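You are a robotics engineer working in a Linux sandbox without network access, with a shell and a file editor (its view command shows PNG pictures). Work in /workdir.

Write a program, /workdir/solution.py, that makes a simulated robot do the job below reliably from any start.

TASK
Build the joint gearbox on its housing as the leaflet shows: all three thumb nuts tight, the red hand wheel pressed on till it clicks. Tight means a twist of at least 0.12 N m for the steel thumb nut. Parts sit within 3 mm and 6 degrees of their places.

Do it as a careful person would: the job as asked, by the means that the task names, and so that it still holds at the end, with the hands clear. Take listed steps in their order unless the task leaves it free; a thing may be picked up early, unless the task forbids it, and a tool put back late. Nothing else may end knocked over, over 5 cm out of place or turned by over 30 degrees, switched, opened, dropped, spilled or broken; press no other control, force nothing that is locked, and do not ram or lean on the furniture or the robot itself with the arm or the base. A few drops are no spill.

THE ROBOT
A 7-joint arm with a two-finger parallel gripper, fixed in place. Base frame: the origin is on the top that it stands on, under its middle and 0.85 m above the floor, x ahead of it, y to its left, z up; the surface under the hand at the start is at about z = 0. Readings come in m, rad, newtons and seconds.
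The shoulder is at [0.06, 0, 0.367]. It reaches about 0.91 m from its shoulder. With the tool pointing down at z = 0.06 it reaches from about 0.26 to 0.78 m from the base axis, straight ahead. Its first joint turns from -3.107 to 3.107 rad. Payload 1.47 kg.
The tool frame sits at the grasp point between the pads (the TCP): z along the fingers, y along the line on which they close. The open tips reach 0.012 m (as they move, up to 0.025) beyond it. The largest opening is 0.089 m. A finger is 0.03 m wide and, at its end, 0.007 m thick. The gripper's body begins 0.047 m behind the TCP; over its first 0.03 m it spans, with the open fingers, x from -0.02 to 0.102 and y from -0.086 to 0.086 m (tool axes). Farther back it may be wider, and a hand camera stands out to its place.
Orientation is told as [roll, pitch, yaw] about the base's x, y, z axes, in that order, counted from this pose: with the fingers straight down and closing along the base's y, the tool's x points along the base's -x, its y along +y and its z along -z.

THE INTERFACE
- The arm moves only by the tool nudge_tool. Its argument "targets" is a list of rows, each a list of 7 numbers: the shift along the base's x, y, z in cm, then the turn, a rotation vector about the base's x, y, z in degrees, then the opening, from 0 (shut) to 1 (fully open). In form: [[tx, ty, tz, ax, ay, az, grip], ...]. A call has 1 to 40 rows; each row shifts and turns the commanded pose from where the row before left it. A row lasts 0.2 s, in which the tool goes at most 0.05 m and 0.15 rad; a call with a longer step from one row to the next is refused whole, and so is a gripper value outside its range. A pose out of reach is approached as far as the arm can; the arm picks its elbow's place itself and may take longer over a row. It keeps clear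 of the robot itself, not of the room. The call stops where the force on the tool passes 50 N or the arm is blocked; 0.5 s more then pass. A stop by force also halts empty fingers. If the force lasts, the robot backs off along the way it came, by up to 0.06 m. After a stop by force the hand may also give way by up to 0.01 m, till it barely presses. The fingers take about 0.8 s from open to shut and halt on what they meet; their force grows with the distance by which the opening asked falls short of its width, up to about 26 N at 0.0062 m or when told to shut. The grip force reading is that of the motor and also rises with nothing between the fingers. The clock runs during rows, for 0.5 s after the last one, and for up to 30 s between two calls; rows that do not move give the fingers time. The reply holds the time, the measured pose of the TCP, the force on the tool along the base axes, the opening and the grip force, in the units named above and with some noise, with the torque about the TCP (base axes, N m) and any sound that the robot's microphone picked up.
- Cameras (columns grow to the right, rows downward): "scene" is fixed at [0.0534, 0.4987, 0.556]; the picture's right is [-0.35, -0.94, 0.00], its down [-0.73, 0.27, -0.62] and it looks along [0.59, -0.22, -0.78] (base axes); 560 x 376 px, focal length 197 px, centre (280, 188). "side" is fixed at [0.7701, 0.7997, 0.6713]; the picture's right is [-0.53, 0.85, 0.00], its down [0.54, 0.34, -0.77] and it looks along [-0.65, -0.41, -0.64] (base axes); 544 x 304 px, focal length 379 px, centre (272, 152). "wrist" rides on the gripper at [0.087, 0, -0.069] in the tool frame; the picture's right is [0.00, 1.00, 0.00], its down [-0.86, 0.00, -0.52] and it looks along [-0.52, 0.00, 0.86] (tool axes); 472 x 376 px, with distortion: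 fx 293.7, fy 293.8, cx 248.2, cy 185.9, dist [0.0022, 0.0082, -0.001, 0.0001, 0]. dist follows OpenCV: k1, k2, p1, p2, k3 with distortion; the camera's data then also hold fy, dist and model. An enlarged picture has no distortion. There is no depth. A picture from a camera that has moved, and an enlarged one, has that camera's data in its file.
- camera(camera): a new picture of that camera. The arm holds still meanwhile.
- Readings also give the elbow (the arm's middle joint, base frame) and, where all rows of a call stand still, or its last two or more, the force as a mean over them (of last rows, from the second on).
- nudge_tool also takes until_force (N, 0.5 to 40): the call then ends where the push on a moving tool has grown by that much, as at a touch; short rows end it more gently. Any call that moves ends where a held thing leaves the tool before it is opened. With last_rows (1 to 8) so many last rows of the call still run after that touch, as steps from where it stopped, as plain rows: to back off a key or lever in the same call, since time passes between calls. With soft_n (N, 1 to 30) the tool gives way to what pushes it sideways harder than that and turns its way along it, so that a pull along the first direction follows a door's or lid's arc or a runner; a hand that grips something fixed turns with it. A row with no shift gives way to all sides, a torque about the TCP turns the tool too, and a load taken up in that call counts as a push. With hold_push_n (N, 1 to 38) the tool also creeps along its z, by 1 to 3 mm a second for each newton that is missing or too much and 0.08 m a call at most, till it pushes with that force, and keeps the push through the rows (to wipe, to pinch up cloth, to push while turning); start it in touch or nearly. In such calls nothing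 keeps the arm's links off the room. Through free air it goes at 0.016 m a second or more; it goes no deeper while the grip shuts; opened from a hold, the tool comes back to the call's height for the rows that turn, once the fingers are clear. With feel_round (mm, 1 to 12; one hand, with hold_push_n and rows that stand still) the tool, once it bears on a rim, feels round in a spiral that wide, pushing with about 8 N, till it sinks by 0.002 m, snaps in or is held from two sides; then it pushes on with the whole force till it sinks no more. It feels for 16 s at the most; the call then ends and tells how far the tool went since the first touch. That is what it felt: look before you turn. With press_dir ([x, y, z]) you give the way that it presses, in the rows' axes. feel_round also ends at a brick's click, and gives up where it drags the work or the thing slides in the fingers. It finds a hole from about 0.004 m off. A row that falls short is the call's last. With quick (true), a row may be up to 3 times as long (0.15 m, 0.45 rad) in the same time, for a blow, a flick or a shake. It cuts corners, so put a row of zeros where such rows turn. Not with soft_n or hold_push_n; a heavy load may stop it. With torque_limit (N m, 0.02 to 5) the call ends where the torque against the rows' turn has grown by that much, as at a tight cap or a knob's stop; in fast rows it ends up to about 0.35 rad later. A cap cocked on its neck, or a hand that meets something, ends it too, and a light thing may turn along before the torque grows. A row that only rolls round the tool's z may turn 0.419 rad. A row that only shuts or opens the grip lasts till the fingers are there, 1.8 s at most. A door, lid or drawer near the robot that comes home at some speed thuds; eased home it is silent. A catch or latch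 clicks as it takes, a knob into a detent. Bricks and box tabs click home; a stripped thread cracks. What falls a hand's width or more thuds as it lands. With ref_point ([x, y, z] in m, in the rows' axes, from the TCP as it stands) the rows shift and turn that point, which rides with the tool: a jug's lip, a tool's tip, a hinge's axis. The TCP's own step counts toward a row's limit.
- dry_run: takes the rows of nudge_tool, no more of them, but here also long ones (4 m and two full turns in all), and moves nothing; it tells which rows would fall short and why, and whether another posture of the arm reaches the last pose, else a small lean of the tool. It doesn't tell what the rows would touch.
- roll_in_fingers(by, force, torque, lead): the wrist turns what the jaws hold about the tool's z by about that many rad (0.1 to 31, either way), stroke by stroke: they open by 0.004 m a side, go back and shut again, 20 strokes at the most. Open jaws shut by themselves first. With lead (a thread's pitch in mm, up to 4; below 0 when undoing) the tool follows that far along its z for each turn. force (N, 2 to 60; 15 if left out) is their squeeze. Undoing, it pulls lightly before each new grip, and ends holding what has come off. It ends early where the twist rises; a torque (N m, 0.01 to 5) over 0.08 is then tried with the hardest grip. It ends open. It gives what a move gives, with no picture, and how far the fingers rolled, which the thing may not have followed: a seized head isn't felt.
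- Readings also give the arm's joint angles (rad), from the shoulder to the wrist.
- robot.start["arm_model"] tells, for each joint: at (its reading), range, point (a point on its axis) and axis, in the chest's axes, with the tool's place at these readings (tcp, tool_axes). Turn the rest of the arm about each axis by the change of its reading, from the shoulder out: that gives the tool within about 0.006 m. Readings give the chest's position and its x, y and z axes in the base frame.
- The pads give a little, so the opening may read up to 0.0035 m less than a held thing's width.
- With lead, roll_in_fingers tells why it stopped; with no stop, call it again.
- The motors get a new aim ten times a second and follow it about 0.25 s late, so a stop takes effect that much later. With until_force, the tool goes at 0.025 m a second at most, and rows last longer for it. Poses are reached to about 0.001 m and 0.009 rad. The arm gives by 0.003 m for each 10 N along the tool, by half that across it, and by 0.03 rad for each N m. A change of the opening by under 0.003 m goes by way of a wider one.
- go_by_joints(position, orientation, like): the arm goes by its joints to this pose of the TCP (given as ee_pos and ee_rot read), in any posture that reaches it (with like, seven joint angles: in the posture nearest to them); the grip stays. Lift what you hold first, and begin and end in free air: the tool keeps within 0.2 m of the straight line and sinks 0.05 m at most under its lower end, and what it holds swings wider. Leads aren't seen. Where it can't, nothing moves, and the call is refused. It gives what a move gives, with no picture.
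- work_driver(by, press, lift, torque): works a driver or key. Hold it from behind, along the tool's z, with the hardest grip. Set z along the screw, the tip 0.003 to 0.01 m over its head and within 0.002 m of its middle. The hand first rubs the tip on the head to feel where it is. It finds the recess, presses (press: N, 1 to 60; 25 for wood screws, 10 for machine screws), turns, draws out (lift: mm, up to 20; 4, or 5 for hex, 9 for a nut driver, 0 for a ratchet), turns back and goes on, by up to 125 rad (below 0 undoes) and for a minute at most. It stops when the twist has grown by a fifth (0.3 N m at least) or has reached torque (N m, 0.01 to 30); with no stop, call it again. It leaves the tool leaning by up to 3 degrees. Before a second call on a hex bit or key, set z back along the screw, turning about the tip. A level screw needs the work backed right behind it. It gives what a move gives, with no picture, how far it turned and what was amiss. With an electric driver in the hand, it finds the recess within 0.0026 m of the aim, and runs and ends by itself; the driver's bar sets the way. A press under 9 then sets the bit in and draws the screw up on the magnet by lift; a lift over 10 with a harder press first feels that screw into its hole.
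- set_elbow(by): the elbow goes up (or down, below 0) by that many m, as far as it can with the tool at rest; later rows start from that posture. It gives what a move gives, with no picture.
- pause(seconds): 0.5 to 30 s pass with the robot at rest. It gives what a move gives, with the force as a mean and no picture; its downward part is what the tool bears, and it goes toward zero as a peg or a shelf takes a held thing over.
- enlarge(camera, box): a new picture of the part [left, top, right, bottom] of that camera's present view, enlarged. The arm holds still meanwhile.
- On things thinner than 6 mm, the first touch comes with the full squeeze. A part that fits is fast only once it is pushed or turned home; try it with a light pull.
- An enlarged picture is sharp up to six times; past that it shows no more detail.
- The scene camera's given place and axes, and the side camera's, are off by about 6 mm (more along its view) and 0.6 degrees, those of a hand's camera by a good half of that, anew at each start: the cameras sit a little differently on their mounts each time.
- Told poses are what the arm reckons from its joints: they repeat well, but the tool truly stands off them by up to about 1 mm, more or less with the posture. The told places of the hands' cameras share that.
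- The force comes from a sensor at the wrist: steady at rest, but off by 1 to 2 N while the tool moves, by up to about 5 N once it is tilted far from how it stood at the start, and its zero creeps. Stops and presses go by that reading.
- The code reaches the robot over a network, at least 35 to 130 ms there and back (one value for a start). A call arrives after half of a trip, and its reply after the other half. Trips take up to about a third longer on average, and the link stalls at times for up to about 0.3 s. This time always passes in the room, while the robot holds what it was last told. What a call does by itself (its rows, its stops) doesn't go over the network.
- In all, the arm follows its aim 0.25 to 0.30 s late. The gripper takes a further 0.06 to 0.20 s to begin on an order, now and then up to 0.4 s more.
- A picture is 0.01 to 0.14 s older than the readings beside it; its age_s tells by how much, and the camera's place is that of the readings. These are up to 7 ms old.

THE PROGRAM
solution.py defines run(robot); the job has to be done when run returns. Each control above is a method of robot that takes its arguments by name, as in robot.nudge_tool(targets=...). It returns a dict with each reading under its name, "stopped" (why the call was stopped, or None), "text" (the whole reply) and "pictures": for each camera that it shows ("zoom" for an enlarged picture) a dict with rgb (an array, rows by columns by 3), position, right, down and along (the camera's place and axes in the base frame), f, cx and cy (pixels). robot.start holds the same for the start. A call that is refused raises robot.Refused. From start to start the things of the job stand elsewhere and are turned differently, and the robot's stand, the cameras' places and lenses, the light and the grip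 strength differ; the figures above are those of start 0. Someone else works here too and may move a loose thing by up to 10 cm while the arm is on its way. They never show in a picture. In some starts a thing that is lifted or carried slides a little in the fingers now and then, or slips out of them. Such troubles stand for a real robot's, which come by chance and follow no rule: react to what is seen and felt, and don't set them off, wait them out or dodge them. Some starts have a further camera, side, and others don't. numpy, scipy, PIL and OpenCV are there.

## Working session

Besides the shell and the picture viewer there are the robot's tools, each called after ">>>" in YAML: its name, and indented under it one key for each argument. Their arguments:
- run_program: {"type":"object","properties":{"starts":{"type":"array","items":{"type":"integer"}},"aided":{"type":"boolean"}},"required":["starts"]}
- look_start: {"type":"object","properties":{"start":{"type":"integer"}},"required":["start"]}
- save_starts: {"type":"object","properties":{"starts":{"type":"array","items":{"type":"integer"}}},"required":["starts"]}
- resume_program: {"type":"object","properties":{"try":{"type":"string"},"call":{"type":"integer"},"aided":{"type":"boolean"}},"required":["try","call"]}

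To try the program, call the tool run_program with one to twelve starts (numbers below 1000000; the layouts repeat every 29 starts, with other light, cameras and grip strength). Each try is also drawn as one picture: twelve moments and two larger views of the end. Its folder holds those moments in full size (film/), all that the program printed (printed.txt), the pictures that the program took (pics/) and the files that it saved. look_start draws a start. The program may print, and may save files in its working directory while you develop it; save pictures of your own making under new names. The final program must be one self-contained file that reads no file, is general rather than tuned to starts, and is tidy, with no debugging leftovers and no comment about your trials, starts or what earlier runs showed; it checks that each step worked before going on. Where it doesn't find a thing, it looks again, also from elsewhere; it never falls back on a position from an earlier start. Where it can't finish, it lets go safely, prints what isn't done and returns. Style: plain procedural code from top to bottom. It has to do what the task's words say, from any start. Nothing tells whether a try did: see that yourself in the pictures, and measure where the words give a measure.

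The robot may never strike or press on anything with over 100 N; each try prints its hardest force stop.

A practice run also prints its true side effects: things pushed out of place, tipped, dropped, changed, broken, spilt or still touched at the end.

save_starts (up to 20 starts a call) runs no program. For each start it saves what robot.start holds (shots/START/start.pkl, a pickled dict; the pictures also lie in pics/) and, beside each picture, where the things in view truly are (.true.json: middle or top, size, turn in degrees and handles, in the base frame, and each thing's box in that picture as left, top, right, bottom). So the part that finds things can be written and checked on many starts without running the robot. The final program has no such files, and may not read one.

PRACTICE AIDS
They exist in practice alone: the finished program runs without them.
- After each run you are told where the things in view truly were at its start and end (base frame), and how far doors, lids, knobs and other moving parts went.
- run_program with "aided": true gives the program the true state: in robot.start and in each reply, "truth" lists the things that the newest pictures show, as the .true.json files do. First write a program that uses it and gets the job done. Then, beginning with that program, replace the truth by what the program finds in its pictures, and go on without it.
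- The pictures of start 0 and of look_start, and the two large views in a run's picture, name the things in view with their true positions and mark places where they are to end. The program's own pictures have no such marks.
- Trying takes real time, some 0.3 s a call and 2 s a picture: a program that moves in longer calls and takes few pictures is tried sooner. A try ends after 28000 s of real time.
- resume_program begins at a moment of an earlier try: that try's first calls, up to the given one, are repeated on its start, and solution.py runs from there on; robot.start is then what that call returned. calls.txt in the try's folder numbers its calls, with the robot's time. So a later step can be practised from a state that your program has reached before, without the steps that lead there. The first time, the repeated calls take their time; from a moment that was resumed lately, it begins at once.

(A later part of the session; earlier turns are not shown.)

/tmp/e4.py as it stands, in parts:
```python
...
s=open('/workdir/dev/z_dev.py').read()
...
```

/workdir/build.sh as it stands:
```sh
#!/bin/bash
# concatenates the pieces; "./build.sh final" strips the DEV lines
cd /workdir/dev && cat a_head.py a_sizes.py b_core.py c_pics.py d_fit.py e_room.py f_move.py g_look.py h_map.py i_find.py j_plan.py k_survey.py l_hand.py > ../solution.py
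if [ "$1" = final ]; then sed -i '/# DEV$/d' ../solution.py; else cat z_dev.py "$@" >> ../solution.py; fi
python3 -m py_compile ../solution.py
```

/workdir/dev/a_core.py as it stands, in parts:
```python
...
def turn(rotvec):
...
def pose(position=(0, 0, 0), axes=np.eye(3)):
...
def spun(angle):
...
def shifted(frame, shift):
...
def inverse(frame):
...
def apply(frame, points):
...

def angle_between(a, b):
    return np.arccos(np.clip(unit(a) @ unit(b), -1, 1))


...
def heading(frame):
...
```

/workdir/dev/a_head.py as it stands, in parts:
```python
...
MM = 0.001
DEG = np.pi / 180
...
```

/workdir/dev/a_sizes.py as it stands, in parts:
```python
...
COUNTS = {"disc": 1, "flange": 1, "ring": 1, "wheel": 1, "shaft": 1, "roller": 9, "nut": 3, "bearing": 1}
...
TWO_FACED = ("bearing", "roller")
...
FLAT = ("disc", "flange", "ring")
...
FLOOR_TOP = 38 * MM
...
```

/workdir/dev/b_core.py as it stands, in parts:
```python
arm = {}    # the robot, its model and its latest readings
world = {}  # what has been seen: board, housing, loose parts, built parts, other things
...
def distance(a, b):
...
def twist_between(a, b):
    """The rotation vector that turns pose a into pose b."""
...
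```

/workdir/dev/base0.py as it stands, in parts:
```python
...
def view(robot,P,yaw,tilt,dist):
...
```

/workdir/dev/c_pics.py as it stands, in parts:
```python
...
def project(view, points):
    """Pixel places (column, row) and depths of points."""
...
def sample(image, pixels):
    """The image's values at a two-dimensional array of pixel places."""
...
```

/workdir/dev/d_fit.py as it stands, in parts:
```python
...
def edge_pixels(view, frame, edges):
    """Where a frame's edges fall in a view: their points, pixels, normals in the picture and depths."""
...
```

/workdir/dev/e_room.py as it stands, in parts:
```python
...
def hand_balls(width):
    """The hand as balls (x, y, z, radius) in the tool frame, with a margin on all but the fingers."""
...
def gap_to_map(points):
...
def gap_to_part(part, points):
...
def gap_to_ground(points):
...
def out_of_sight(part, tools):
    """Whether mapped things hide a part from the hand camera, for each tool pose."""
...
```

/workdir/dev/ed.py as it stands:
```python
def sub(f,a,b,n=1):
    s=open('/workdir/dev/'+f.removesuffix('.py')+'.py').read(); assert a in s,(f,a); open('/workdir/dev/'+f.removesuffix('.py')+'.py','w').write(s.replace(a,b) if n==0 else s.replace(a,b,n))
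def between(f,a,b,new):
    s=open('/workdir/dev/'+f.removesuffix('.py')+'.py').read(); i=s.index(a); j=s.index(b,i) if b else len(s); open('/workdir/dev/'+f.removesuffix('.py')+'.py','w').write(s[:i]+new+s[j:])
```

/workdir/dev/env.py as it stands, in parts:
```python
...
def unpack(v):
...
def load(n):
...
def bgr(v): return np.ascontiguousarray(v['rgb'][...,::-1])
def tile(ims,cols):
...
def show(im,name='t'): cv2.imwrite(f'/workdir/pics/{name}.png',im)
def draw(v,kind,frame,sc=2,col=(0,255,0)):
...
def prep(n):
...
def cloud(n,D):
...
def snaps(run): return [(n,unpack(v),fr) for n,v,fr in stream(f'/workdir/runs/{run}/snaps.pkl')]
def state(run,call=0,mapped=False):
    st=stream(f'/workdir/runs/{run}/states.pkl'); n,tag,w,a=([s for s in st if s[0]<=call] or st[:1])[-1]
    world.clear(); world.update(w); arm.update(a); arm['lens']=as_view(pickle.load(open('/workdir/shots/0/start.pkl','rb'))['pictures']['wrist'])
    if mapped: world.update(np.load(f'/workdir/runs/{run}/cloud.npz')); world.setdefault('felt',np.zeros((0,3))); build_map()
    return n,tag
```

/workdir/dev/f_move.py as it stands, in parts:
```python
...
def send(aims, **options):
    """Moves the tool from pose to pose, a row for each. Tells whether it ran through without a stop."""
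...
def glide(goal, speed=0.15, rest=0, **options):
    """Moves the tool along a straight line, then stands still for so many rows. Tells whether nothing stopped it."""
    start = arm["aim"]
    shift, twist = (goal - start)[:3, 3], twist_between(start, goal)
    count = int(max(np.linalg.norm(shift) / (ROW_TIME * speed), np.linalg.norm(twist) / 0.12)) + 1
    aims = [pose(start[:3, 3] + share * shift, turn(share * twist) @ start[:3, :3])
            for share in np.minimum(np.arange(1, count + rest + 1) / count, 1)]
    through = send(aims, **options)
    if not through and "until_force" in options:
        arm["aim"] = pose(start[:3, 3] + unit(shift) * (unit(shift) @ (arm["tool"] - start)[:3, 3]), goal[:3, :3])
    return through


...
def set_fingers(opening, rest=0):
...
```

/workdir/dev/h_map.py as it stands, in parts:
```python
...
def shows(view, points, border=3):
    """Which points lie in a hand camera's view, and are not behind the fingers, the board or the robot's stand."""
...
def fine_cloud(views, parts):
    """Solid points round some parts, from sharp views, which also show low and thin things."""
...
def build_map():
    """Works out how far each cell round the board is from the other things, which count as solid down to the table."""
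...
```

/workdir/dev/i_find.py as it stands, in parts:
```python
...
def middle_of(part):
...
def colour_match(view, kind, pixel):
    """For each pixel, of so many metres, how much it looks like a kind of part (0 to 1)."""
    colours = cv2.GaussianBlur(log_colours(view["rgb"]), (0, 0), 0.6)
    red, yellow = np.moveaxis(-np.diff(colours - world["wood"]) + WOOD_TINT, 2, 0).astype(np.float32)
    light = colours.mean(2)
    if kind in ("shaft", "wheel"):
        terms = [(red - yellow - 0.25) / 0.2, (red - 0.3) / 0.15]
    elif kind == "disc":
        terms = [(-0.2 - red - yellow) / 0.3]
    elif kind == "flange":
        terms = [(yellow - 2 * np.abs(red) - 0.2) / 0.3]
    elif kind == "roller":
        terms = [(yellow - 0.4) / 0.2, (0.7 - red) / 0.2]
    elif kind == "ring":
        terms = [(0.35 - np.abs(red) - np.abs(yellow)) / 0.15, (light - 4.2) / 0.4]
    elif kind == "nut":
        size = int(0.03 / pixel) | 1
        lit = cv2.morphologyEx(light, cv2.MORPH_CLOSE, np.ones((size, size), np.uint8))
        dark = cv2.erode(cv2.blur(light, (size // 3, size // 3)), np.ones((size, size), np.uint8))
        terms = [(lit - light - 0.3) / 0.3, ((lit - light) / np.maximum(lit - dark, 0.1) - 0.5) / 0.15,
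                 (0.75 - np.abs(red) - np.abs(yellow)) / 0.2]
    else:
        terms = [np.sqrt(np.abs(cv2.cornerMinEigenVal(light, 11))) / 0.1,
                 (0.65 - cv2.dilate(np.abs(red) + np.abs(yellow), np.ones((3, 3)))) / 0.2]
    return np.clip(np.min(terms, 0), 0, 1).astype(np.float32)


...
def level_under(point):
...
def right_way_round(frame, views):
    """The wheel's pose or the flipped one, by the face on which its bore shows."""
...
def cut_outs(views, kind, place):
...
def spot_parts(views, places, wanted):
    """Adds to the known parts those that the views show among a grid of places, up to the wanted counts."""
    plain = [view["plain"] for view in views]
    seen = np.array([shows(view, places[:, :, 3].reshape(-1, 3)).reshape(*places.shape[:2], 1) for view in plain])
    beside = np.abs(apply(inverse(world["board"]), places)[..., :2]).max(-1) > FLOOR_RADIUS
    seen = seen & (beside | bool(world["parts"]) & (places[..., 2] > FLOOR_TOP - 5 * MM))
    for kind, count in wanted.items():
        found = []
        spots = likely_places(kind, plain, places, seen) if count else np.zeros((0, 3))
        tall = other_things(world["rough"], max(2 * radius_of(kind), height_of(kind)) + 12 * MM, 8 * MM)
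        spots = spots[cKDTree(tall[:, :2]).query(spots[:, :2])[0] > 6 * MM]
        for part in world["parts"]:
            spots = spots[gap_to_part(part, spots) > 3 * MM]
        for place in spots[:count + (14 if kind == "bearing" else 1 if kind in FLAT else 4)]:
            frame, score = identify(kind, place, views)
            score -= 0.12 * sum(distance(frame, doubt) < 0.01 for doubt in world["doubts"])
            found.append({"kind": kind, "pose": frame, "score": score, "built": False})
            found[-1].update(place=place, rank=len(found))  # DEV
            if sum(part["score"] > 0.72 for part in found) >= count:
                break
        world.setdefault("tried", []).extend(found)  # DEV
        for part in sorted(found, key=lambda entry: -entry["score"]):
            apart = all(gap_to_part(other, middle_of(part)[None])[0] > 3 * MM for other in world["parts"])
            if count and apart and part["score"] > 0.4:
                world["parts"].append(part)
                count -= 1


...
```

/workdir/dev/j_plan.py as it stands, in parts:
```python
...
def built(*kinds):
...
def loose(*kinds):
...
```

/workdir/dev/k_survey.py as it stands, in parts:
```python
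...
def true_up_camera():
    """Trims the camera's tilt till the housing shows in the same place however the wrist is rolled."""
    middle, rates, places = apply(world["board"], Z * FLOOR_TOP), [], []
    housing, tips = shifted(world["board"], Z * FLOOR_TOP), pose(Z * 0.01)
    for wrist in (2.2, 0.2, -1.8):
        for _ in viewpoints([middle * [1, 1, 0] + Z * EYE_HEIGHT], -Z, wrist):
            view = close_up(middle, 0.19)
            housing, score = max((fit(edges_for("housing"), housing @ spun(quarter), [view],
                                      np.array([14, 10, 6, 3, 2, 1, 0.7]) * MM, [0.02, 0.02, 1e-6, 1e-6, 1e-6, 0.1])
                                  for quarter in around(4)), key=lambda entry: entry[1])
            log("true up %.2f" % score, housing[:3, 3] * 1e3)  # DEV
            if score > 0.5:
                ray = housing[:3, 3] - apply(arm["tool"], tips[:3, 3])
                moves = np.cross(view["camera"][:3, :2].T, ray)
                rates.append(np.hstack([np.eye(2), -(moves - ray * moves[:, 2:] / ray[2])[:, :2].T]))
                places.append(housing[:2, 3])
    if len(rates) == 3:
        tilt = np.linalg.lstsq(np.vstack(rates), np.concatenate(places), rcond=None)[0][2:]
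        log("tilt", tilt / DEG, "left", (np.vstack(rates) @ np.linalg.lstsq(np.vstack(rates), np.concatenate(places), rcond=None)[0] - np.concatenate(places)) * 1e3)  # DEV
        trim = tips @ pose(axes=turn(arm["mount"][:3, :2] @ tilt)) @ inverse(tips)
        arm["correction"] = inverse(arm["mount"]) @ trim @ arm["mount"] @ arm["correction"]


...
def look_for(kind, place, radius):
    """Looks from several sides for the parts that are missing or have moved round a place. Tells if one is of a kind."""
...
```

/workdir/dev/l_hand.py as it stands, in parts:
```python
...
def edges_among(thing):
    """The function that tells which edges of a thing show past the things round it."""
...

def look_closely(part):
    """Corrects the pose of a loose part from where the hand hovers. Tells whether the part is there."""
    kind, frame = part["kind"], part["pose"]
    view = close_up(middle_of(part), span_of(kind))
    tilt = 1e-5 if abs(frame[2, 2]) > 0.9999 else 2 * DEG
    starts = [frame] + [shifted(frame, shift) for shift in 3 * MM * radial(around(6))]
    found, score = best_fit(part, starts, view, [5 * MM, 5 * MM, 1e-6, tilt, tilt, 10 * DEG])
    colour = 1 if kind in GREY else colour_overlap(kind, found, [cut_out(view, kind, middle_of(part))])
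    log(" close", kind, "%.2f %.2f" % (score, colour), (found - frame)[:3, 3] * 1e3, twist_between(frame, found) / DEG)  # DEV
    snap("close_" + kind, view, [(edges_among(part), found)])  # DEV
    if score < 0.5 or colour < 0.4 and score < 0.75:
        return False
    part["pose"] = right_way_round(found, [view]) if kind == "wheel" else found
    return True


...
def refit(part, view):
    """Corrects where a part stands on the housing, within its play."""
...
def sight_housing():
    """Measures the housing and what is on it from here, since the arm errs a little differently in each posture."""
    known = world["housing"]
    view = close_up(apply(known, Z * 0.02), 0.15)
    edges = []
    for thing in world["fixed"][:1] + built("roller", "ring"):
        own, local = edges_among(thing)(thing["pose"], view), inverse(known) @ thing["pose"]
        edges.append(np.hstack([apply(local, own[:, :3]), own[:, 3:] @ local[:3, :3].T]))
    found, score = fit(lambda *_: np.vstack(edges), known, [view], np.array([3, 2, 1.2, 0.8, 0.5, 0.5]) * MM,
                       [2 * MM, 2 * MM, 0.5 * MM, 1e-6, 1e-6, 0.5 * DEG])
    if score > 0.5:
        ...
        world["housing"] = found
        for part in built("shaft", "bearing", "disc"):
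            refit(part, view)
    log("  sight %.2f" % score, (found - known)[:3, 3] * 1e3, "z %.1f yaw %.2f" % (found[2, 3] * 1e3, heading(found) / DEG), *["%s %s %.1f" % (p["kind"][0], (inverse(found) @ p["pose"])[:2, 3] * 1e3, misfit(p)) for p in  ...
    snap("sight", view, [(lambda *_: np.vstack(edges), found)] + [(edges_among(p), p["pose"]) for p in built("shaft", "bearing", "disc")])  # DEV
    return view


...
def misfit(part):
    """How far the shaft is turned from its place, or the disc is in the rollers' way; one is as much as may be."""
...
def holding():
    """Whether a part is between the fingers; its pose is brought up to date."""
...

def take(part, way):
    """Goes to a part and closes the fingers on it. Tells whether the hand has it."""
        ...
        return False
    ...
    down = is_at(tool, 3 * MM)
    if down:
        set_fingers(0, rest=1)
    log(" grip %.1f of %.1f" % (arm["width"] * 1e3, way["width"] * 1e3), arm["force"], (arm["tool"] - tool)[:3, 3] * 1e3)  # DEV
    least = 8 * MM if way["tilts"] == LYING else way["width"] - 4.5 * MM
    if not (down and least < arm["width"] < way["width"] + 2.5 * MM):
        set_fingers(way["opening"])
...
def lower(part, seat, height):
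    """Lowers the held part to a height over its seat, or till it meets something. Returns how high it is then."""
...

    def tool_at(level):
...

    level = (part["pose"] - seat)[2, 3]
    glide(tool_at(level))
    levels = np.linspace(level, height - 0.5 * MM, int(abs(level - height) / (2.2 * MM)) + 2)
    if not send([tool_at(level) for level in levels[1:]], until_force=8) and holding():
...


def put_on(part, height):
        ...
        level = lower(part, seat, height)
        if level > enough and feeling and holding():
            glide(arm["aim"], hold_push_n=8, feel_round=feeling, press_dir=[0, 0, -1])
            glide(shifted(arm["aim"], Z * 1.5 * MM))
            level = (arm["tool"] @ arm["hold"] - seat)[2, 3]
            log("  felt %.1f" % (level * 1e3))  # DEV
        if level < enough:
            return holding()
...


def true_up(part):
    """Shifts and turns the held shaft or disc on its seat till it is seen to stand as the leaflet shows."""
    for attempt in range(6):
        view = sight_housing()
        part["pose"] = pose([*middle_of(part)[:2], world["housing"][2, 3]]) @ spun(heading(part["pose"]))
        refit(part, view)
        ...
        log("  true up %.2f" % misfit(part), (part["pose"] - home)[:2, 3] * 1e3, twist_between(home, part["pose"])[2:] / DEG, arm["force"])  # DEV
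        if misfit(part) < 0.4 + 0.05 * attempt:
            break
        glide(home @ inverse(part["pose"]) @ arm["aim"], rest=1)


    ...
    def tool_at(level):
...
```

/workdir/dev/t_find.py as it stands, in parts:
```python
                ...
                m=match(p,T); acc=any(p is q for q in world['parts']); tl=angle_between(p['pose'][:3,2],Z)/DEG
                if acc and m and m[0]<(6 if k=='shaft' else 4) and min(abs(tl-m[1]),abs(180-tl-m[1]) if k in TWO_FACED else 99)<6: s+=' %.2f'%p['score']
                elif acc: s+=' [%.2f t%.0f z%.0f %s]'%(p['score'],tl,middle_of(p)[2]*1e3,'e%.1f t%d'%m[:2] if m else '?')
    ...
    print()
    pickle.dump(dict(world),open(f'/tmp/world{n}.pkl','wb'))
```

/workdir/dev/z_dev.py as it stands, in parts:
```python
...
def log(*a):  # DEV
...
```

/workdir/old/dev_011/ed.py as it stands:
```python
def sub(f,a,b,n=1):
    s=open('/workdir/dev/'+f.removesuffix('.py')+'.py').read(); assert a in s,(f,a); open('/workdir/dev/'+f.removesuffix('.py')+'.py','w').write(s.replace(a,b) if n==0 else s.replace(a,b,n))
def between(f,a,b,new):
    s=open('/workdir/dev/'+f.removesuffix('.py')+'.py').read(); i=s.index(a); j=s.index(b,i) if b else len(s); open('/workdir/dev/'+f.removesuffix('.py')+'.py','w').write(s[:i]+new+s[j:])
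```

```bash
cd /workdir && cat > /tmp/e.py <<'EOF'
exec(open('/workdir/dev/ed.py').read())
sub('l_hand','''def look_closely(part):
    """Corrects the pose of a loose part from where the hand hovers. Tells whether the part is there."""
    kind, frame = part["kind"], part["pose"]
''','''def turned_by_legs(flange, frame, view, most):
    """A pose of the flange, turned by at most so much to where its thin, shiny legs show best in a view."""
    tones = np.sqrt(cv2.GaussianBlur(view["rgb"].astype(np.float32).mean(2), (0, 0), 0.7) + 4)

    def evidence(turned):
        edges = edges_among(flange)(turned, view)
        edges[:, 2] = edges[:, 2].clip(MM)  # their ends are chamfered
        _, pixels, normals, _ = edge_pixels(view, turned, edges[edges[:, 2] < 17.5 * MM])
        if not len(pixels):
            return 0
        places = pixels[:, None] + np.array([-3.6, -1.2, 1.2, 3.6])[:, None] * normals[:, None]
        profile = np.mean([sample(tones, places + k * normals[:, None, ::-1] * [1, -1]) for k in range(-3, 4)], 0)
        return (np.minimum(np.abs(profile @ [1, -3, 3, -1]) / 1.2, 1) - 0.2).sum() / np.sqrt(len(pixels))

    best = max((frame @ spun(angle) for angle in np.arange(-most, most + 0.1 * DEG, 0.5 * DEG)), key=evidence)
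    if "robot" in arm: log("  legs %.1f %.1f" % (evidence(best), twist_between(frame, best)[2] / DEG))  # DEV
    return best if evidence(best) > 2.5 else frame


def look_closely(part):
    """Corrects the pose of a loose part from where the hand hovers. Tells whether the part may be there."""
    if out_of_sight(part, arm["tool"][None])[0]:
        return True
    kind, frame = part["kind"], part["pose"]
''')
sub('l_hand','''    part["pose"] = right_way_round(found, [view]) if kind == "wheel" else found
    return True
''','''    if kind == "flange":
        found = turned_by_legs(part, found, view, 45 * DEG)
    part["pose"] = right_way_round(found, [view]) if kind == "wheel" else found
    return True
''')
sub('l_hand','''    if score > 0.5:
        part["pose"], arm["hold"] = found, inverse(arm["tool"]) @ found
''','''    if part["kind"] == "flange":
        found = found @ spun(heading(inverse(found) @ part["pose"]))
        if (found - world["housing"])[2, 3] > 0.04:
            found = turned_by_legs(part, found, view, 5 * DEG)
    if score > 0.5:
        part["pose"], arm["hold"] = found, inverse(arm["tool"]) @ found
''')
sub('l_hand','''        for part in built("shaft", "bearing", "disc"):
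            refit(part, view)
''','''        if all(distance(flange["pose"], found) > 0.07 for flange in built("flange") + loose("flange")):
            for part in built("shaft", "bearing", "disc"):
                refit(part, view)
''')
sub('l_hand','''def take(part, way):''','''def note_touch():
    """Enters into the map where the fingers have met a thing that was thought to be a little farther off."""
    balls = hand_balls(arm["width"])
    points = apply(arm["tool"], balls[balls[:, 3] == 0, :3])
    known = min(gap_to_ground(points).min(), *(gap_to_part(part, points).min() for part in world["parts"]))
    mapped = gap_to_map(points)
    if "robot" in arm: log("  TOUCHED known %.1f mapped %.1f" % (known * 1e3, mapped.min() * 1e3), apply(inverse(world["board"]), points[mapped.argmin()]) * 1e3)  # DEV
    if known > 2 * MM and mapped.min() < 10 * MM:
        world["felt"] = np.vstack([world["felt"], points[mapped < mapped.min() + MM]])
        build_map()


def take(part, way):''')
sub('l_hand','''    if down:
        set_fingers(0, rest=1)
''','''    if down:
        set_fingers(0, rest=1)
    else:
        note_touch()
''')
sub('l_hand','''    level = (part["pose"] - seat)[2, 3]
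    glide(tool_at(level))
''','''    level = (arm["tool"] @ arm["hold"] - seat)[2, 3]
    glide(tool_at(level))
''')
sub('l_hand','''        if level > enough and feeling and holding():
''','''        if part["kind"] == "flange" and level < 12 * MM:  # its legs stand on the disc, unless they have found the holes
            for angle in np.array([1.5, -1.5, 3, -3]) * (1 + feeling) * DEG:
                if level > enough and holding():
                    glide(shifted(arm["aim"], Z * 3 * MM))
                    level = lower(part, seat @ spun(angle), height)
        elif level > enough and feeling and holding():
''')
EOF
python3 /tmp/e.py; grep -h -A14 "DISC" runs/011_start{29,33,46,51}/log.txt | grep -E "true up|DISC|seat|over" | cut -c1-130 | sed -E 's/ +/ /g'
```

```text
200|690 DISC [ -68.23 -145. 28. ] tilt 0 lean 0 slant 0 cost 0.8
216|732 over 0.1 [0.15 0.99] [-0.5 -0.6 4.3]
217|734 true up 1.24 [0.16 0.7 ] [-0.08] [-0.5 -0.6 4.3]
219|742 true up 0.67 [0.14 0.3 ] [-0.05] [-0.4 0.9 4.7]
221|749 true up 0.25 [0.05 0.04] [-0.06] [0.2 1.4 3.1]
225|758 seat disc 0.93 [-0.19 -0.09 0.28] [ 0.13 0.04 -0.15] misfit 0.3
317|1037 DISC [ -68.37 -144.82 28. ] tilt 0 lean 22 slant 23 cost 1.5
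357|1090 DISC [-23.09 -73.93 52.99] tilt 35 lean 7 slant 27 cost 1.8
362|1101 DISC [-21.6 -69.35 52.99] tilt 37 lean 7 slant 29 cost 1.7
378|1158 over 11.6 [0.99 0.8 ] [ 0. -0.2 0.3]
383|1174 over 0.0 [0.38 0.93] [-0.9 -0.5 1.3]
384|1178 true up 1.46 [0.5 0.78] [-0.28] [-0.9 -0.5 1.3]
386|1185 true up 1.18 [ 0.41 -0.61] [0.24] [0.1 0.1 0.2]
494|1473 DISC [ 3.65 -0.43 47.92] tilt 0 lean 0 slant 0 cost 0.5
506|1497 over 0.0 [-0.26 0.39] [-0.3 0.3 0. ]
507|1499 true up 0.54 [-0.19 -0.36] [0.09] [-0.3 0.3 0. ]
509|1505 true up 1.46 [ 0.89 -0.41] [0.12] [-0.3 0.3 0.3]
511|1511 true up 0.44 [-0.18 -0.28] [0.07] [-0.2 0. 0.6]
515|1517 seat disc 0.90 [-0.06 -0.03 0.13] [-0.13 0.19 -0.06] misfit 0.5
194|673 DISC [-136.85 20.5 24.49] tilt 20 lean 0 slant 20 cost 0.7
210|714 over 0.2 [0.18 0.54] [0.1 0. 0.3]
211|716 true up 2.10 [0.53 1.06] [0.13] [0.1 0. 0.3]
213|722 true up 1.34 [-0.67 -0.55] [-0.37] [0. 0.1 0.4]
215|727 true up 0.87 [ 0.3 -0.38] [0.09] [-0.2 0.2 0.2]
217|733 true up 1.30 [0.21 0.64] [0.12] [-0.2 0.1 -0.1]
226|753 DISC [ 1.59 0.23 47.61] tilt 0 lean 0 slant 0 cost 0.4
237|775 over -0.2 [-0.23 -0.11] [-0.1 -0.5 0.9]
238|776 true up 0.67 [ 0.36 -0.22] [0.13] [-0.1 -0.5 0.9]
240|780 true up 0.80 [ 0.37 -0.29] [0.08] [0.1 0.2 0. ]
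242|785 true up 1.40 [-0.79 0.59] [0.09] [ 0.1 -0.2 0.4]
244|790 true up 1.08 [ 0.33 -0.31] [-0.44] [ 0.1 0.2 -0.1]
253|808 DISC [ 1.67 -0.66 48.03] tilt 0 lean 0 slant 0 cost 0.4
264|829 over 0.2 [ 0.1 -0.26] [-0.2 -0.3 0.5]
265|830 true up 1.33 [0.07 0.64] [0.33] [-0.2 -0.3 0.5]
267|835 true up 1.58 [0.28 0.94] [-0.19] [-0.6 -0.3 3.4]
269|841 true up 0.59 [-0.23 -0.3 ] [-0.2] [-0.4 0.9 2.7]
271|846 true up 1.03 [-0.2 -0.59] [-0.22] [-0.9 0. 4.9]
202|684 DISC [ -67.76 -144.6 28. ] tilt 0 lean 15 slant 15 cost 1.2
218|731 over 0.4 [-0.36 0.83] [0.8 0.1 0.8]
219|733 true up 3.36 [-2.15 0.54] [0.2] [0.8 0.1 0.8]
221|739 true up 0.91 [0.55 0.17] [-0.06] [-0.5 -0.1 0.8]
223|745 true up 1.88 [ 0.65 -0.88] [-0.07] [ 0.3 -0.1 0.5]
225|750 true up 0.53 [-0.36 0.21] [0.02] [ 0.1 -0.2 0. ]
```

```bash
cd /workdir && cat > /tmp/e.py <<'EOF'
exec(open('/workdir/dev/ed.py').read())
sub('l_hand','''    for attempt in range(6):
        view = sight_housing()
''','''    tool = shifted(arm["aim"], Z * 0.8 * MM)
    for attempt in range(12):
        glide(tool, rest=1)
        view = sight_housing()
''')
sub('l_hand','''        if misfit(part) < 0.4 + 0.05 * attempt:
            break
        glide(home @ inverse(part["pose"]) @ arm["aim"], rest=1)
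''','''        if misfit(part) < 0.4 + 0.04 * attempt:
            break
        tool = part_way(part["pose"], home, 0.5 if attempt else 0.9) @ inverse(part["pose"]) @ arm["aim"]
''')
sub('b_core','''def angle_between(a, b):''','''def part_way(a, b, share):
    """The pose a share of the way from pose a to pose b."""
    return pose(a[:3, 3] + share * (b - a)[:3, 3], turn(share * twist_between(a, b)) @ a[:3, :3])


def angle_between(a, b):''')
sub('f_move','''    aims = [pose(start[:3, 3] + share * shift, turn(share * twist) @ start[:3, :3])
            for share in np.minimum(np.arange(1, count + rest + 1) / count, 1)]
    through = send(aims, **options)
''','''    through = send([part_way(start, goal, min(row / count, 1)) for row in range(1, count + rest + 1)], **options)
''')
EOF
python3 /tmp/e.py; ./build.sh
cat > /tmp/a.py <<'EOF'
exec(open('/workdir/dev/env.py').read())
for run in ['011_start%d'%n for n in (29,33,37,43,46,48,51,54)]:
    out=[]
    for name,v,fr in snaps(run):
        if name.endswith(('close_flange','hold_flange')):
            state(run,int(name[1:5])); p=[p for p in world['parts'] if p['kind']=='flange']
            if not p or fr[0][2,3]<0.078 and 'hold' in name: continue
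            t=time.time(); p=p[0]; p['pose']=fr[0]; f=turned_by_legs(p,fr[0],v,(45 if 'close' in name else 20)*DEG)
            out.append('%s %.1f (%.1fs)'%(name[1:10],twist_between(fr[0],f)[2]/DEG,time.time()-t))
    print(run,out[:4])
EOF
export OMP_NUM_THREADS=1; python3 /tmp/a.py; (python3 dev/t_find.py 37 > /tmp/o1 2>&1 &  python3 dev/t_find.py 57 > /tmp/o2 2>&1; wait; cat /tmp/o1 /tmp/o2)
```

```text
011_start29 ['0694_clos 22.5 (0.4s)', '0702_hold 20.0 (0.3s)', '0732_clos 0.0 (0.4s)', '0741_hold 16.0 (0.3s)']
011_start33 ['0859_clos 0.0 (0.4s)', '0867_hold -0.5 (0.4s)']
011_start37 ['0780_clos -1.0 (0.4s)', '0788_hold 0.5 (0.3s)']
011_start43 ['0587_clos 42.0 (0.4s)', '0595_hold 0.0 (0.3s)', '0626_clos 0.0 (0.4s)', '0635_hold 0.0 (0.3s)']
011_start46 ['0730_clos 17.5 (0.4s)', '0738_hold 15.5 (0.4s)']
011_start48 ['0708_clos -18.5 (0.4s)', '0716_hold -19.0 (0.4s)', '0746_clos 0.0 (0.4s)', '0754_hold 0.0 (0.4s)']
011_start51 ['0801_clos -1.5 (0.4s)', '0809_hold -0.5 (0.4s)']
011_start54 ['0767_clos 15.5 (0.4s)', '0775_hold 14.0 (0.4s)', '0806_clos 0.0 (0.4s)', '0814_hold 0.0 (0.4s)']
cloud 19.805850982666016
37 31s  disc  0.84 ;  flange  0.90 ;  ring  0.94 ;  wheel  [0.90 t0 z26 ?] ;  shaft  0.87 ;  roller  0.83 0.93 0.78 0.72 0.78 0.81 0.78 0.86 0.72 (0.53);  nut  0.85 0.87 [0.82 t90 z9 ?] ;  bearing  0.82 (0.10);
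cloud 17.99451994895935
57 57s  disc  0.69 ;  flange  0.83 ;  ring  0.75 ;  wheel  [0.81 t0 z25 ?] ;  shaft  0.80 ;  roller  0.81 0.76 0.76 0.75 0.75 [0.74 t89 z3 e4.3 t90] 0.80 0.79 0.79 ;  nut  [0.74 t0 z6 ?] 0.70 0.71 (0.52);  bearing  0.61 (0.21);
```

```bash
cd /workdir && cat > /tmp/e.py <<'EOF'
exec(open('/workdir/dev/ed.py').read())
sub('i_find','''spots[:count + (14 if kind == "bearing" else 1 if kind in FLAT else 4)]''','''spots[:count + (14 if kind in TWO_FACED else 1 if kind in FLAT else 5)]''')
sub('t_find','''s+=' %.2f'%p['score']''','''s+=' %.2f'%p['score']+('#%d'%p['rank'] if p['rank']>COUNTS[k] else '')''')
sub('t_find','''    pickle.dump(dict(world)''','''    world['fine']=fine_cloud(D['sharp'],loose())
    pickle.dump(dict(world)''')
EOF
python3 /tmp/e.py; ./build.sh; export OMP_NUM_THREADS=1;  (python3 dev/t_find.py 37 29 33 40 43 > /tmp/o1 2>&1 &  python3 dev/t_find.py 57 46 48 49 51 54 > /tmp/o2 2>&1; wait; cat /tmp/o1 /tmp/o2 | sed -E 's/0\././g; s/ +/ /g'); python3 dev/t_odd.py 011_start54 | head -8
```

```text
37 31s disc .84 ; flange .90 ; ring .94 ; wheel [.90 t0 z26 ?] ; shaft .87 ; roller .83 .93 .78 .72 .78 .81 .78 .86 .72#11 (.53); nut .85 .87 [.82 t90 z9 ?] ; bearing .82#2 (.10);
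cloud 19.355892658233643
29 27s disc .78 ; flange .90 ; ring .84 ; wheel [.88 t39 z18 ?] ; shaft .82 ; roller .82 .81 .82 .86 .76 .81 .86 .82 .82 ; nut .84 .83 [.83 t0 z25 ?] ; bearing .92#6 (.30);
cloud 2.212942838668823
33 106s disc ; flange .90 ; ring .78 ; wheel [.86 t0 z27 ?] ; shaft .73#2 ; roller .85 .84 .81 .82 .82 .81 .76 .77 .81 ; nut .80 .78 [.78 t0 z26 ?] ; bearing .91#7 (.37);
cloud 18.11017656326294
40 66s disc .76 ; flange .90 ; ring .80 ; wheel [.87 t0 z7 ?] ; shaft .80 ; roller .79 .77 .74 .76 .80 .76 .68 .67#10 .79#15 (.50); nut .73 [.70 t0 z6 ?] .77 (.56); bearing .89#7 (.36);
cloud 16.046015739440918
43 56s disc .85 ; flange .90 ; ring .92 ; wheel [.89 t0 z26 ?] ; shaft .85 ; roller .80 .86 .80 .80 .81 .78 .83 .75 .78#10 (.56); nut .81 .79 [.82 t0 z4 ?] ; bearing .94#5 (.26);
57 60s disc .69 ; flange .83 ; ring .75 ; wheel [.81 t0 z25 ?] ; shaft .80 ; roller .81 .76 .76 .75 .75 [.74 t89 z3 e4.3 t90] .80 .79 .79 ; nut [.74 t0 z6 ?] .70 .71 (.52); bearing .61#3 (.21);
cloud 17.0361270904541
46 35s disc .86 ; flange .93 ; ring .91 ; wheel [.92 t0 z27 ?] ; shaft .83 ; roller .77 .82 .80 .84 .72 .76 .84 .78 .79 ; nut [.77 t0 z25 ?] .77 .77 ; bearing .92#7 (.24);
cloud 18.9659366607666
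48 23s disc .83 ; flange .86 ; ring .85 ; wheel [.89 t0 z8 ?] ; shaft .82 ; roller .84 .82 .80 .83 .84 .83 .89 .75 .78 ; nut [.78 t0 z24 ?] .79 .76 ; bearing .89#5 (.36);
cloud 16.413025617599487
49 94s disc .78 ; flange .89 ; ring .85#2 (.10); wheel [.87 t37 z16 ?] ; shaft .81#3 (.52); roller .77 .78 .82 [.71 t83 z5 e2.0 t90] .79 .72 .77 [.75 t82 z2 e4.6 t90] .78#16 (.46); nut [.75 t0 z5 ?] .77 .75 ; bearing .85#6 (.33);
cloud 18.03534483909607
51 37s disc .79 ; flange .88 ; ring .86 ; wheel [.87 t0 z7 ?] ; shaft .82 ; roller .80 .82 .86 .87 .82 .65 .75 .84 .67#17 (.52); nut .73 [.81 t0 z25 ?] .83 ; bearing .80#3 (.09);
cloud 17.161763429641724
54 136s disc .80 ; flange .84 ; ring .90 ; wheel [.91 t0 z9 ?] ; shaft .82#4 ; roller .80 .80 .70 .89 .80 .89 .83 .84 .84#19 (.39); nut .76 [.76 t0 z25 ?] .75 ; bearing .94#8 (.34);
== 011_start54 1143|6220 35 moves
  152 SHAFT(171,177,7) t94 STAGE 90 l98 s4 c5.3 close.90 g12.0 LOOKED for shaft [0.25 0.44 0 ] 0.07 4 [0.46 [259 443 31] 88]
  188 SHAFT(-6,133,31) t89 l45 s44 c2.1 close.61
  192 SHAFT(-6,131,31) t94 l38 s57 c2.2 close.52 g12.0 h.75(0,-0,-12|-1,-2,-0) o30.8 h.80 o30.8 FELT20.7 h.79(-0,0,3|-0,7,0) o20.6 FELT0.3 tu0.32 seat.69:-0.1 m2.8
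  234 SHAFT(0,0,63) t0 l0 s0 c0.1 close.88 g12.0 h.81 o0.3 tu0.10 seat.86:-0.6 m1.1
  268 BEARING(21,-135,24) t0 l8 s8 c0.7 close.01 LOOKED for bearing [0.29 0.18 0 ] 0.13 4 [0.94 [344 181 24] 0]
  301 BEARING(78,-129,24) t0 l0 s0 c0.6 close.95 g31.6 h.98 o12.2 h.94 o12.0 FELT0.8 seat.89:0.3
  327 DISC(-68,-144,28) t0 l22 s22 c1.7 close.88 g40.8 h.87 o0.7 tu4.43 tu0.51 tu1.25 tu0.51 seat.88:-0.3 m1.0
```

```bash
cd /workdir && cat > /tmp/a.py <<'EOF'
exec(open('/workdir/dev/env.py').read())
for n in (33,54,51,49,40):
    w=pickle.load(open(f'/tmp/world{n}.pkl','rb')); B=inverse(w['board'])
    print(n,[('%s%d %.2f'%(p['kind'][0],p['rank'],p['score']),*(apply(B,p['place'])*1e3).round().astype(int).tolist()) for p in w['tried'] if p['kind']==('disc' if n==33 else 'roller') and (p['score']<0.65 or p['rank']>9)])
D=load(33); print(len(D['sharp']),[len(t) for t in D['out']])
show(tile([bgr(v['plain']) for v in D['sharp']],4))
EOF
python3 /tmp/a.py | tr -d "',"; head -12 runs/011_start33/log.txt | cut -c1-200; grep LOOKED runs/011_start33/log.txt | cut -c1-200
```

```text
33 [(d1 0.00 -73 -145 10)]
54 [(r10 0.14 215 140 25) (r11 -0.25 140 257 50) (r12 0.39 -52 -229 25) (r13 0.38 -100 -247 50) (r14 0.38 -100 -259 50) (r15 0.00 -70 -283 5) (r16 0.00 -118 -271 5) (r17 0.38 -70 -271 25) (r18 0.08 -91 -76 50) (r19 0.84 -127 341 50)]
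51 [(r7 0.65 -139 -10 15) (r10 0.03 218 203 35) (r11 0.52 218 227 40) (r12 0.42 -40 -265 30) (r13 -0.04 197 383 5) (r14 -0.12 -112 -262 20) (r15 -0.06 -133 242 45) (r16 0.37 98 302 50) (r17 0.67 -121 101 50) (r18 -0.25 -85 287 50) (r19 0.53 -121 272 50) (r20 -0.09 -1 143 25) (r21 -0.25 -22 272 50) (r22 0.40 -121 119 50) (r23 -0.32 -121 17 50)]
49 [(r10 0.04 203 368 5) (r11 0.46 -97 -238 50) (r12 0.39 -43 -271 30) (r13 0.57 131 296 50) (r14 0.46 116 305 50) (r15 0.08 182 44 50) (r16 0.78 -151 326 50)]
40 [(r7 0.50 206 140 20) (r10 0.67 -133 80 15) (r11 0.34 206 107 20) (r12 0.35 -100 -259 50) (r13 0.39 -40 -247 25) (r14 0.43 -115 -268 15) (r15 0.79 140 62 45) (r16 0.43 -148 329 50) (r17 0.46 -142 299 50) (r18 0.45 -133 341 50) (r19 -0.08 -139 65 50) (r20 -0.28 53 290 50) (r21 0.54 8 296 50) (r22 0.63 -115 77 50) (r23 -0.00 56 299 40)]
8 [3 3 3 3 3]
14|30 calib 0.99 [ 0.8  -2.3   8.39] [-0.18 -0.15  0.23]
17|36 true up 0.86 [263.96 310.5   38.  ]
20|41 true up 0.86 [262.98 309.63  38.  ]
24|48 true up 0.85 [264.15 308.89  38.  ]
24|48 tilt [0.14 0.08] left [-0.13  0.06  0.19  0.04 -0.07 -0.1 ]
154|394   bore 55.1
154|708 found [('flange', 0.9, [194, 55, 37], 0), ('ring', 0.79, [319, 75, 30], 0), ('wheel', 0.86, [385, 358, 27], 0), ('shaft', 0.66, [423, 451, 8], 88), ('roller', 0.85, [151, 341, 29], 0), ('rolle
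154|709 SHAFT [159.26 140.48   7.92] tilt 89 STAGE 90 lean 90 slant 1 cost 4.8
158|737  close shaft 0.57 0.86 [-1.55 -0.13  1.89] [0.24 4.22 2.62]
161|743  grip 11.9 of 12.0 [ 0.06 -0.23 -0.04] [ 0.25 -0.42  0.06]
166|760   send {'until_force': 3} err [ 0.35 -0.1   6.87] F [-0.1 -0.4  0.5] w 11.9 joints allow a turn about the tool's z of: [5.76, -1.396] / stopped in row 9: the force on the tool changed by as mu
188|813 LOOKED for shaft [0.34 0.52 0.  ] 0.07 4 [(0.84, array([346., 520.,  26.]), 93)]
188|813 LOOKED for shaft [0.34 0.52 0.  ] 0.07 4 [(0.84, array([346., 520.,  26.]), 93)]
285|1007 LOOKED for disc [ 0.26  0.56 -0.  ] 0.17 4 []
317|1036 LOOKED for disc [ 0.26  0.31 -0.  ] 0.17 4 [(0.8, array([196., 165.,  28.]), 0)]
357|1090 LOOKED for disc [0.26 0.28 0.  ] 0.13 4 [(0.85, array([241., 236.,  53.]), 34)]
552|1555 LOOKED for roller [0.28 0.64 0.  ] 0.13 4 [(0.67, array([280., 639.,  10.]), 0)]
605|1638 LOOKED for roller [0.33 0.64 0.  ] 0.13 4 [(0.66, array([327., 637.,  10.]), 0)]
677|1777 LOOKED for roller [0.35 0.52 0.  ] 0.07 4 [(0.87, array([354., 521.,  25.]), 89)]
```

View /workdir/pics/t.png

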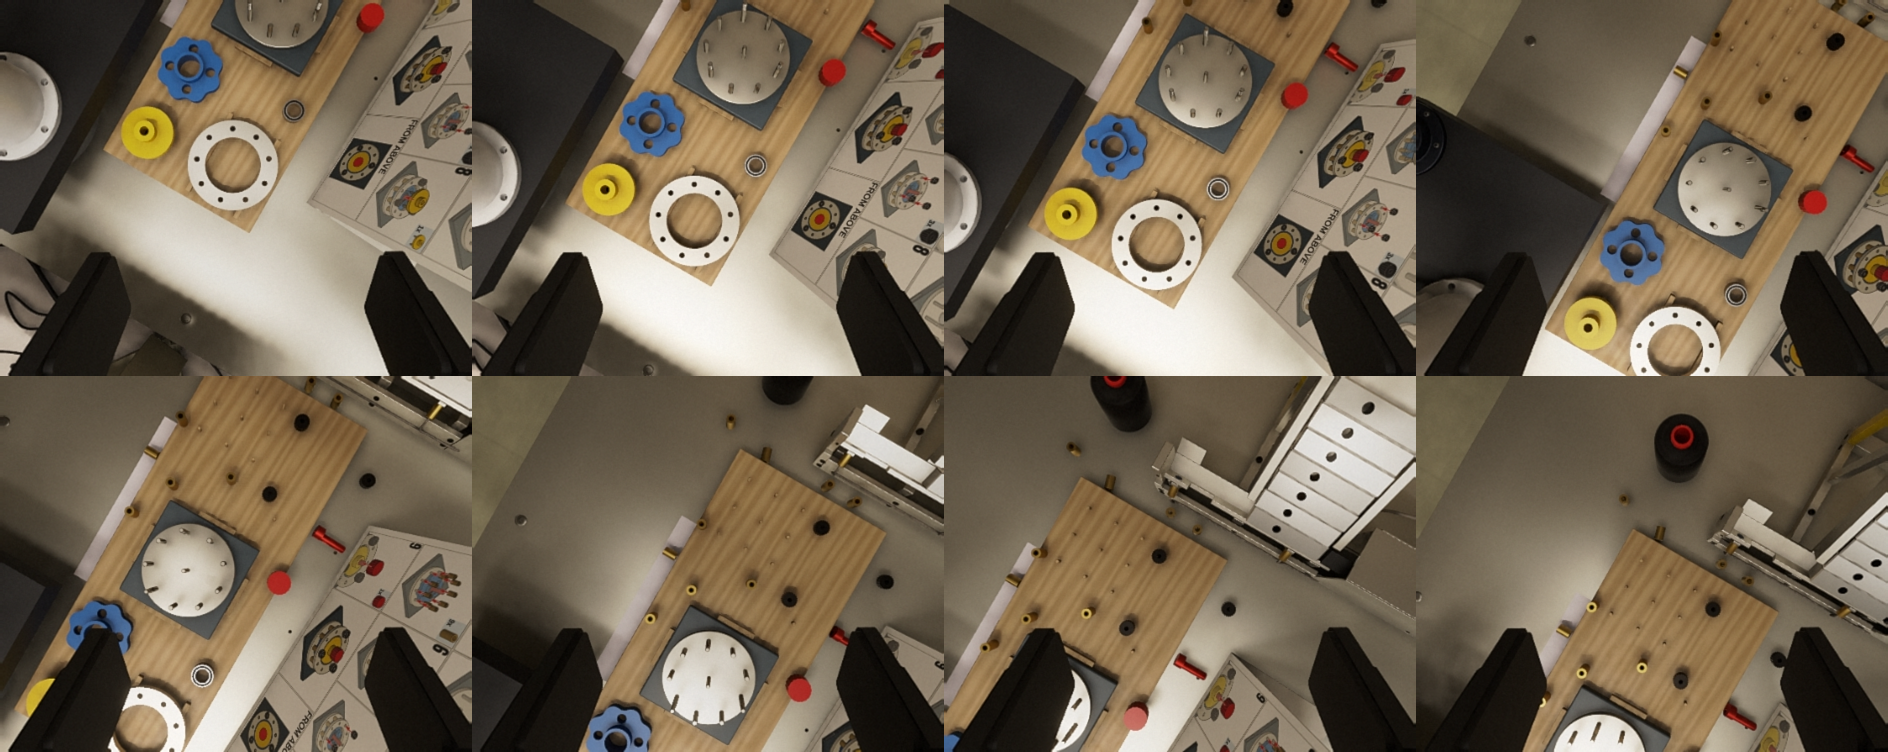

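```bash
cd /workdir && cat > /tmp/a.py <<'EOF'
exec(open('/workdir/dev/env.py').read())
print([len(np.load(f'/workdir/dev/cache/cloud{n}.npy')) for n in (29,33,37)])
ims=[]
for n,r in ((54,19),(51,17),(49,16),(40,15),(37,11)):
    D=prep(n); w=pickle.load(open(f'/tmp/world{n}.pkl','rb')); world.update(w); B=inverse(w['board'])
    p=[p for p in w['parts'] if p['kind']=='roller' and p['rank']==r][0]; m=middle_of(p); print(n,apply(B,m)*1e3,p['pose'][2,2])
    for v in D['sharp']:
        v=v['plain']; px=project(v,m)[0]; ok=shows(v,m[None])[0]
        M=colour_match(v,'roller',0.0015)
        a=cv2.getRectSubPix(bgr(v),(32,32),tuple(map(float,px))); b=cv2.getRectSubPix((M*255).astype(np.uint8),(32,32),tuple(map(float,px)))
        ims.append(cv2.resize(np.hstack([a,np.dstack([b]*3)])*ok,None,fx=3,fy=3,interpolation=cv2.INTER_NEAREST))
show(tile(ims,8))
EOF
python3 /tmp/a.py
```

```text
[33701, 36612, 35548]
54 [-132.754  359.946    9.806] 0.9999999999999999
51 [-140.951  104.971    9.274] 0.9999999999999999
49 [-159.011  346.44     7.677] 0.9999999999999999
40 [145.478  82.209   8.684] 1.0
37 [-136.89   145.186    9.218] 0.9999999999999994
```

View /workdir/pics/t.png

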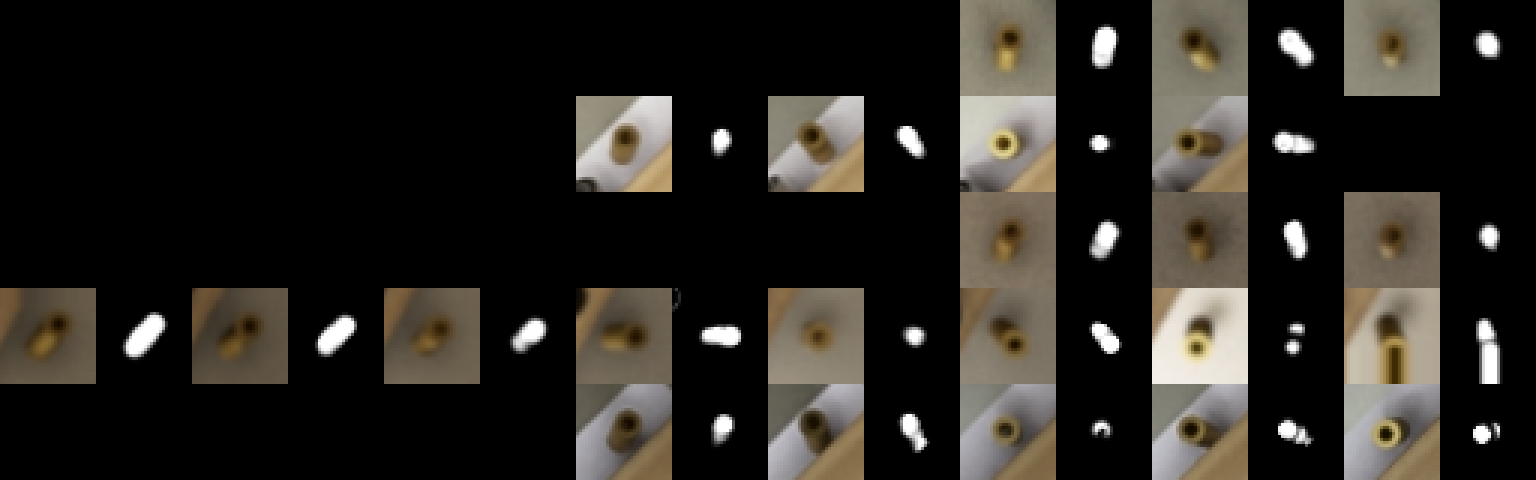

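```bash
cd /workdir && cat > /tmp/e.py <<'EOF'
exec(open('/workdir/dev/ed.py').read())
sub('i_find','''    seen = seen & (beside | bool(world["parts"]) & (places[..., 2] > FLOOR_TOP - 5 * MM))
''','''    seen = seen & (places[..., 2] > np.where(beside, level_under(places), FLOOR_TOP - 5 * MM if world["parts"] else 1))
''')
EOF
python3 /tmp/e.py; ./build.sh; cat > dev/t_look.py <<'EOF'
"""repeats a look_for offline: t_look.py RUN CALL"""
exec(open('/workdir/dev/env.py').read())
def relook(run,call):
    state(run,call); kind,place,radius,V=pickle.load(open(f'/workdir/runs/{run}/look{call:04d}.pkl','rb')); V=[unpack(v) for v in V]
    f=f'/workdir/runs/{run}/cloud.npz'
    if os.path.exists(f): world.update(np.load(f))
    else: world.update(rough=np.load('/workdir/dev/cache/cloud%s.npy'%run.split('start')[1]),fine=np.zeros((0,3)),felt=np.zeros((0,3)))
    if len(loose(kind))+len(built(kind))==COUNTS[kind]:
        p=min(loose(kind),key=lambda p:np.linalg.norm(middle_of(p)-place)); world['parts']=[q for q in world['parts'] if q is not p]
    it=iter(V); S.viewpoints=lambda *a:V; S.sharp_view=lambda *a:next(it); S.log=print; arm['robot']=type('R',(),{'n':0}); os.chdir('/tmp'); world['tried']=[]
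    look_for(kind,place,radius); return kind,V
if __name__=='__main__':
    kind,V=relook(sys.argv[1],int(sys.argv[2])); ims=[]
    for p in sorted([p for p in world['tried'] if p['kind']==kind],key=lambda p:-p['score'])[:2]:
        print(p['rank'],p['place'],p['score'],middle_of(p)); ims+=([draw(v,kind,p['pose'],2) for v in cut_outs(V,kind,p['place'])]+[np.zeros((9,9,3),np.uint8)]*4)[:4]
    show(tile(ims,4))
EOF
ls runs/011_start54/look*; python3 dev/t_look.py 011_start54 187
```

```text
runs/011_start54/look0188.pkl
runs/011_start54/look0301.pklTraceback (most recent call last):
  File "/workdir/dev/t_look.py", line 13, in <module>
    kind,V=relook(sys.argv[1],int(sys.argv[2])); ims=[]
           ~~~~~~^^^^^^^^^^^^^^^^^^^^^^^^^^^^^^
  File "/workdir/dev/t_look.py", line 4, in relook
    state(run,call); kind,place,radius,V=pickle.load(open(f'/workdir/runs/{run}/look{call:04d}.pkl','rb')); V=[unpack(v) for v in V]
                                                     ~~~~^^^^^^^^^^^^^^^^^^^^^^^^^^^^^^^^^^^^^^^^^^^^^^^^
FileNotFoundError: [Errno 2] No such file or directory: '/workdir/runs/011_start54/look0187.pkl'
```

```bash
cd /workdir && sed -i 's/state(run,call); kind/state(run,call-1); kind/' dev/t_look.py; python3 dev/t_look.py 011_start54 188
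```

```text
Traceback (most recent call last):
  File "/workdir/dev/t_look.py", line 13, in <module>
    kind,V=relook(sys.argv[1],int(sys.argv[2])); ims=[]
           ~~~~~~^^^^^^^^^^^^^^^^^^^^^^^^^^^^^^
  File "/workdir/dev/t_look.py", line 11, in relook
    look_for(kind,place,radius); return kind,V
    ~~~~~~~~^^^^^^^^^^^^^^^^^^^
  File "/workdir/solution.py", line 1526, in look_for
    gone = [part for part in loose() if np.abs(middle_of(part) - place)[:2].max() < radius and is_gone(part, views)]
                                                                                               ~~~~~~~^^^^^^^^^^^^^
  File "/workdir/solution.py", line 1079, in is_gone
    views = [view for view in cut_outs(views, kind, middle_of(part)) if not out_of_sight(part, view["tool"][None])[0]]
                                                                            ~~~~~~~~~~~~^^^^^^^^^^^^^^^^^^^^^^^^^^
  File "/workdir/solution.py", line 540, in out_of_sight
    return (gap_to_map(middle + np.arange(12, 110, 5)[:, None, None] * MM * unit(eyes - middle)) < 2 * MM).any(0)
            ~~~~~~~~~~^^^^^^^^^^^^^^^^^^^^^^^^^^^^^^^^^^^^^^^^^^^^^^^^^^^^^^^^^^^^^^^^^^^^^^^^^^
  File "/workdir/solution.py", line 485, in gap_to_map
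    return ndimage.map_coordinates(world["free"], np.moveaxis(cells, -1, 0), order=1, mode="nearest")
                                   ~~~~~^^^^^^^^
KeyError: 'free'
```

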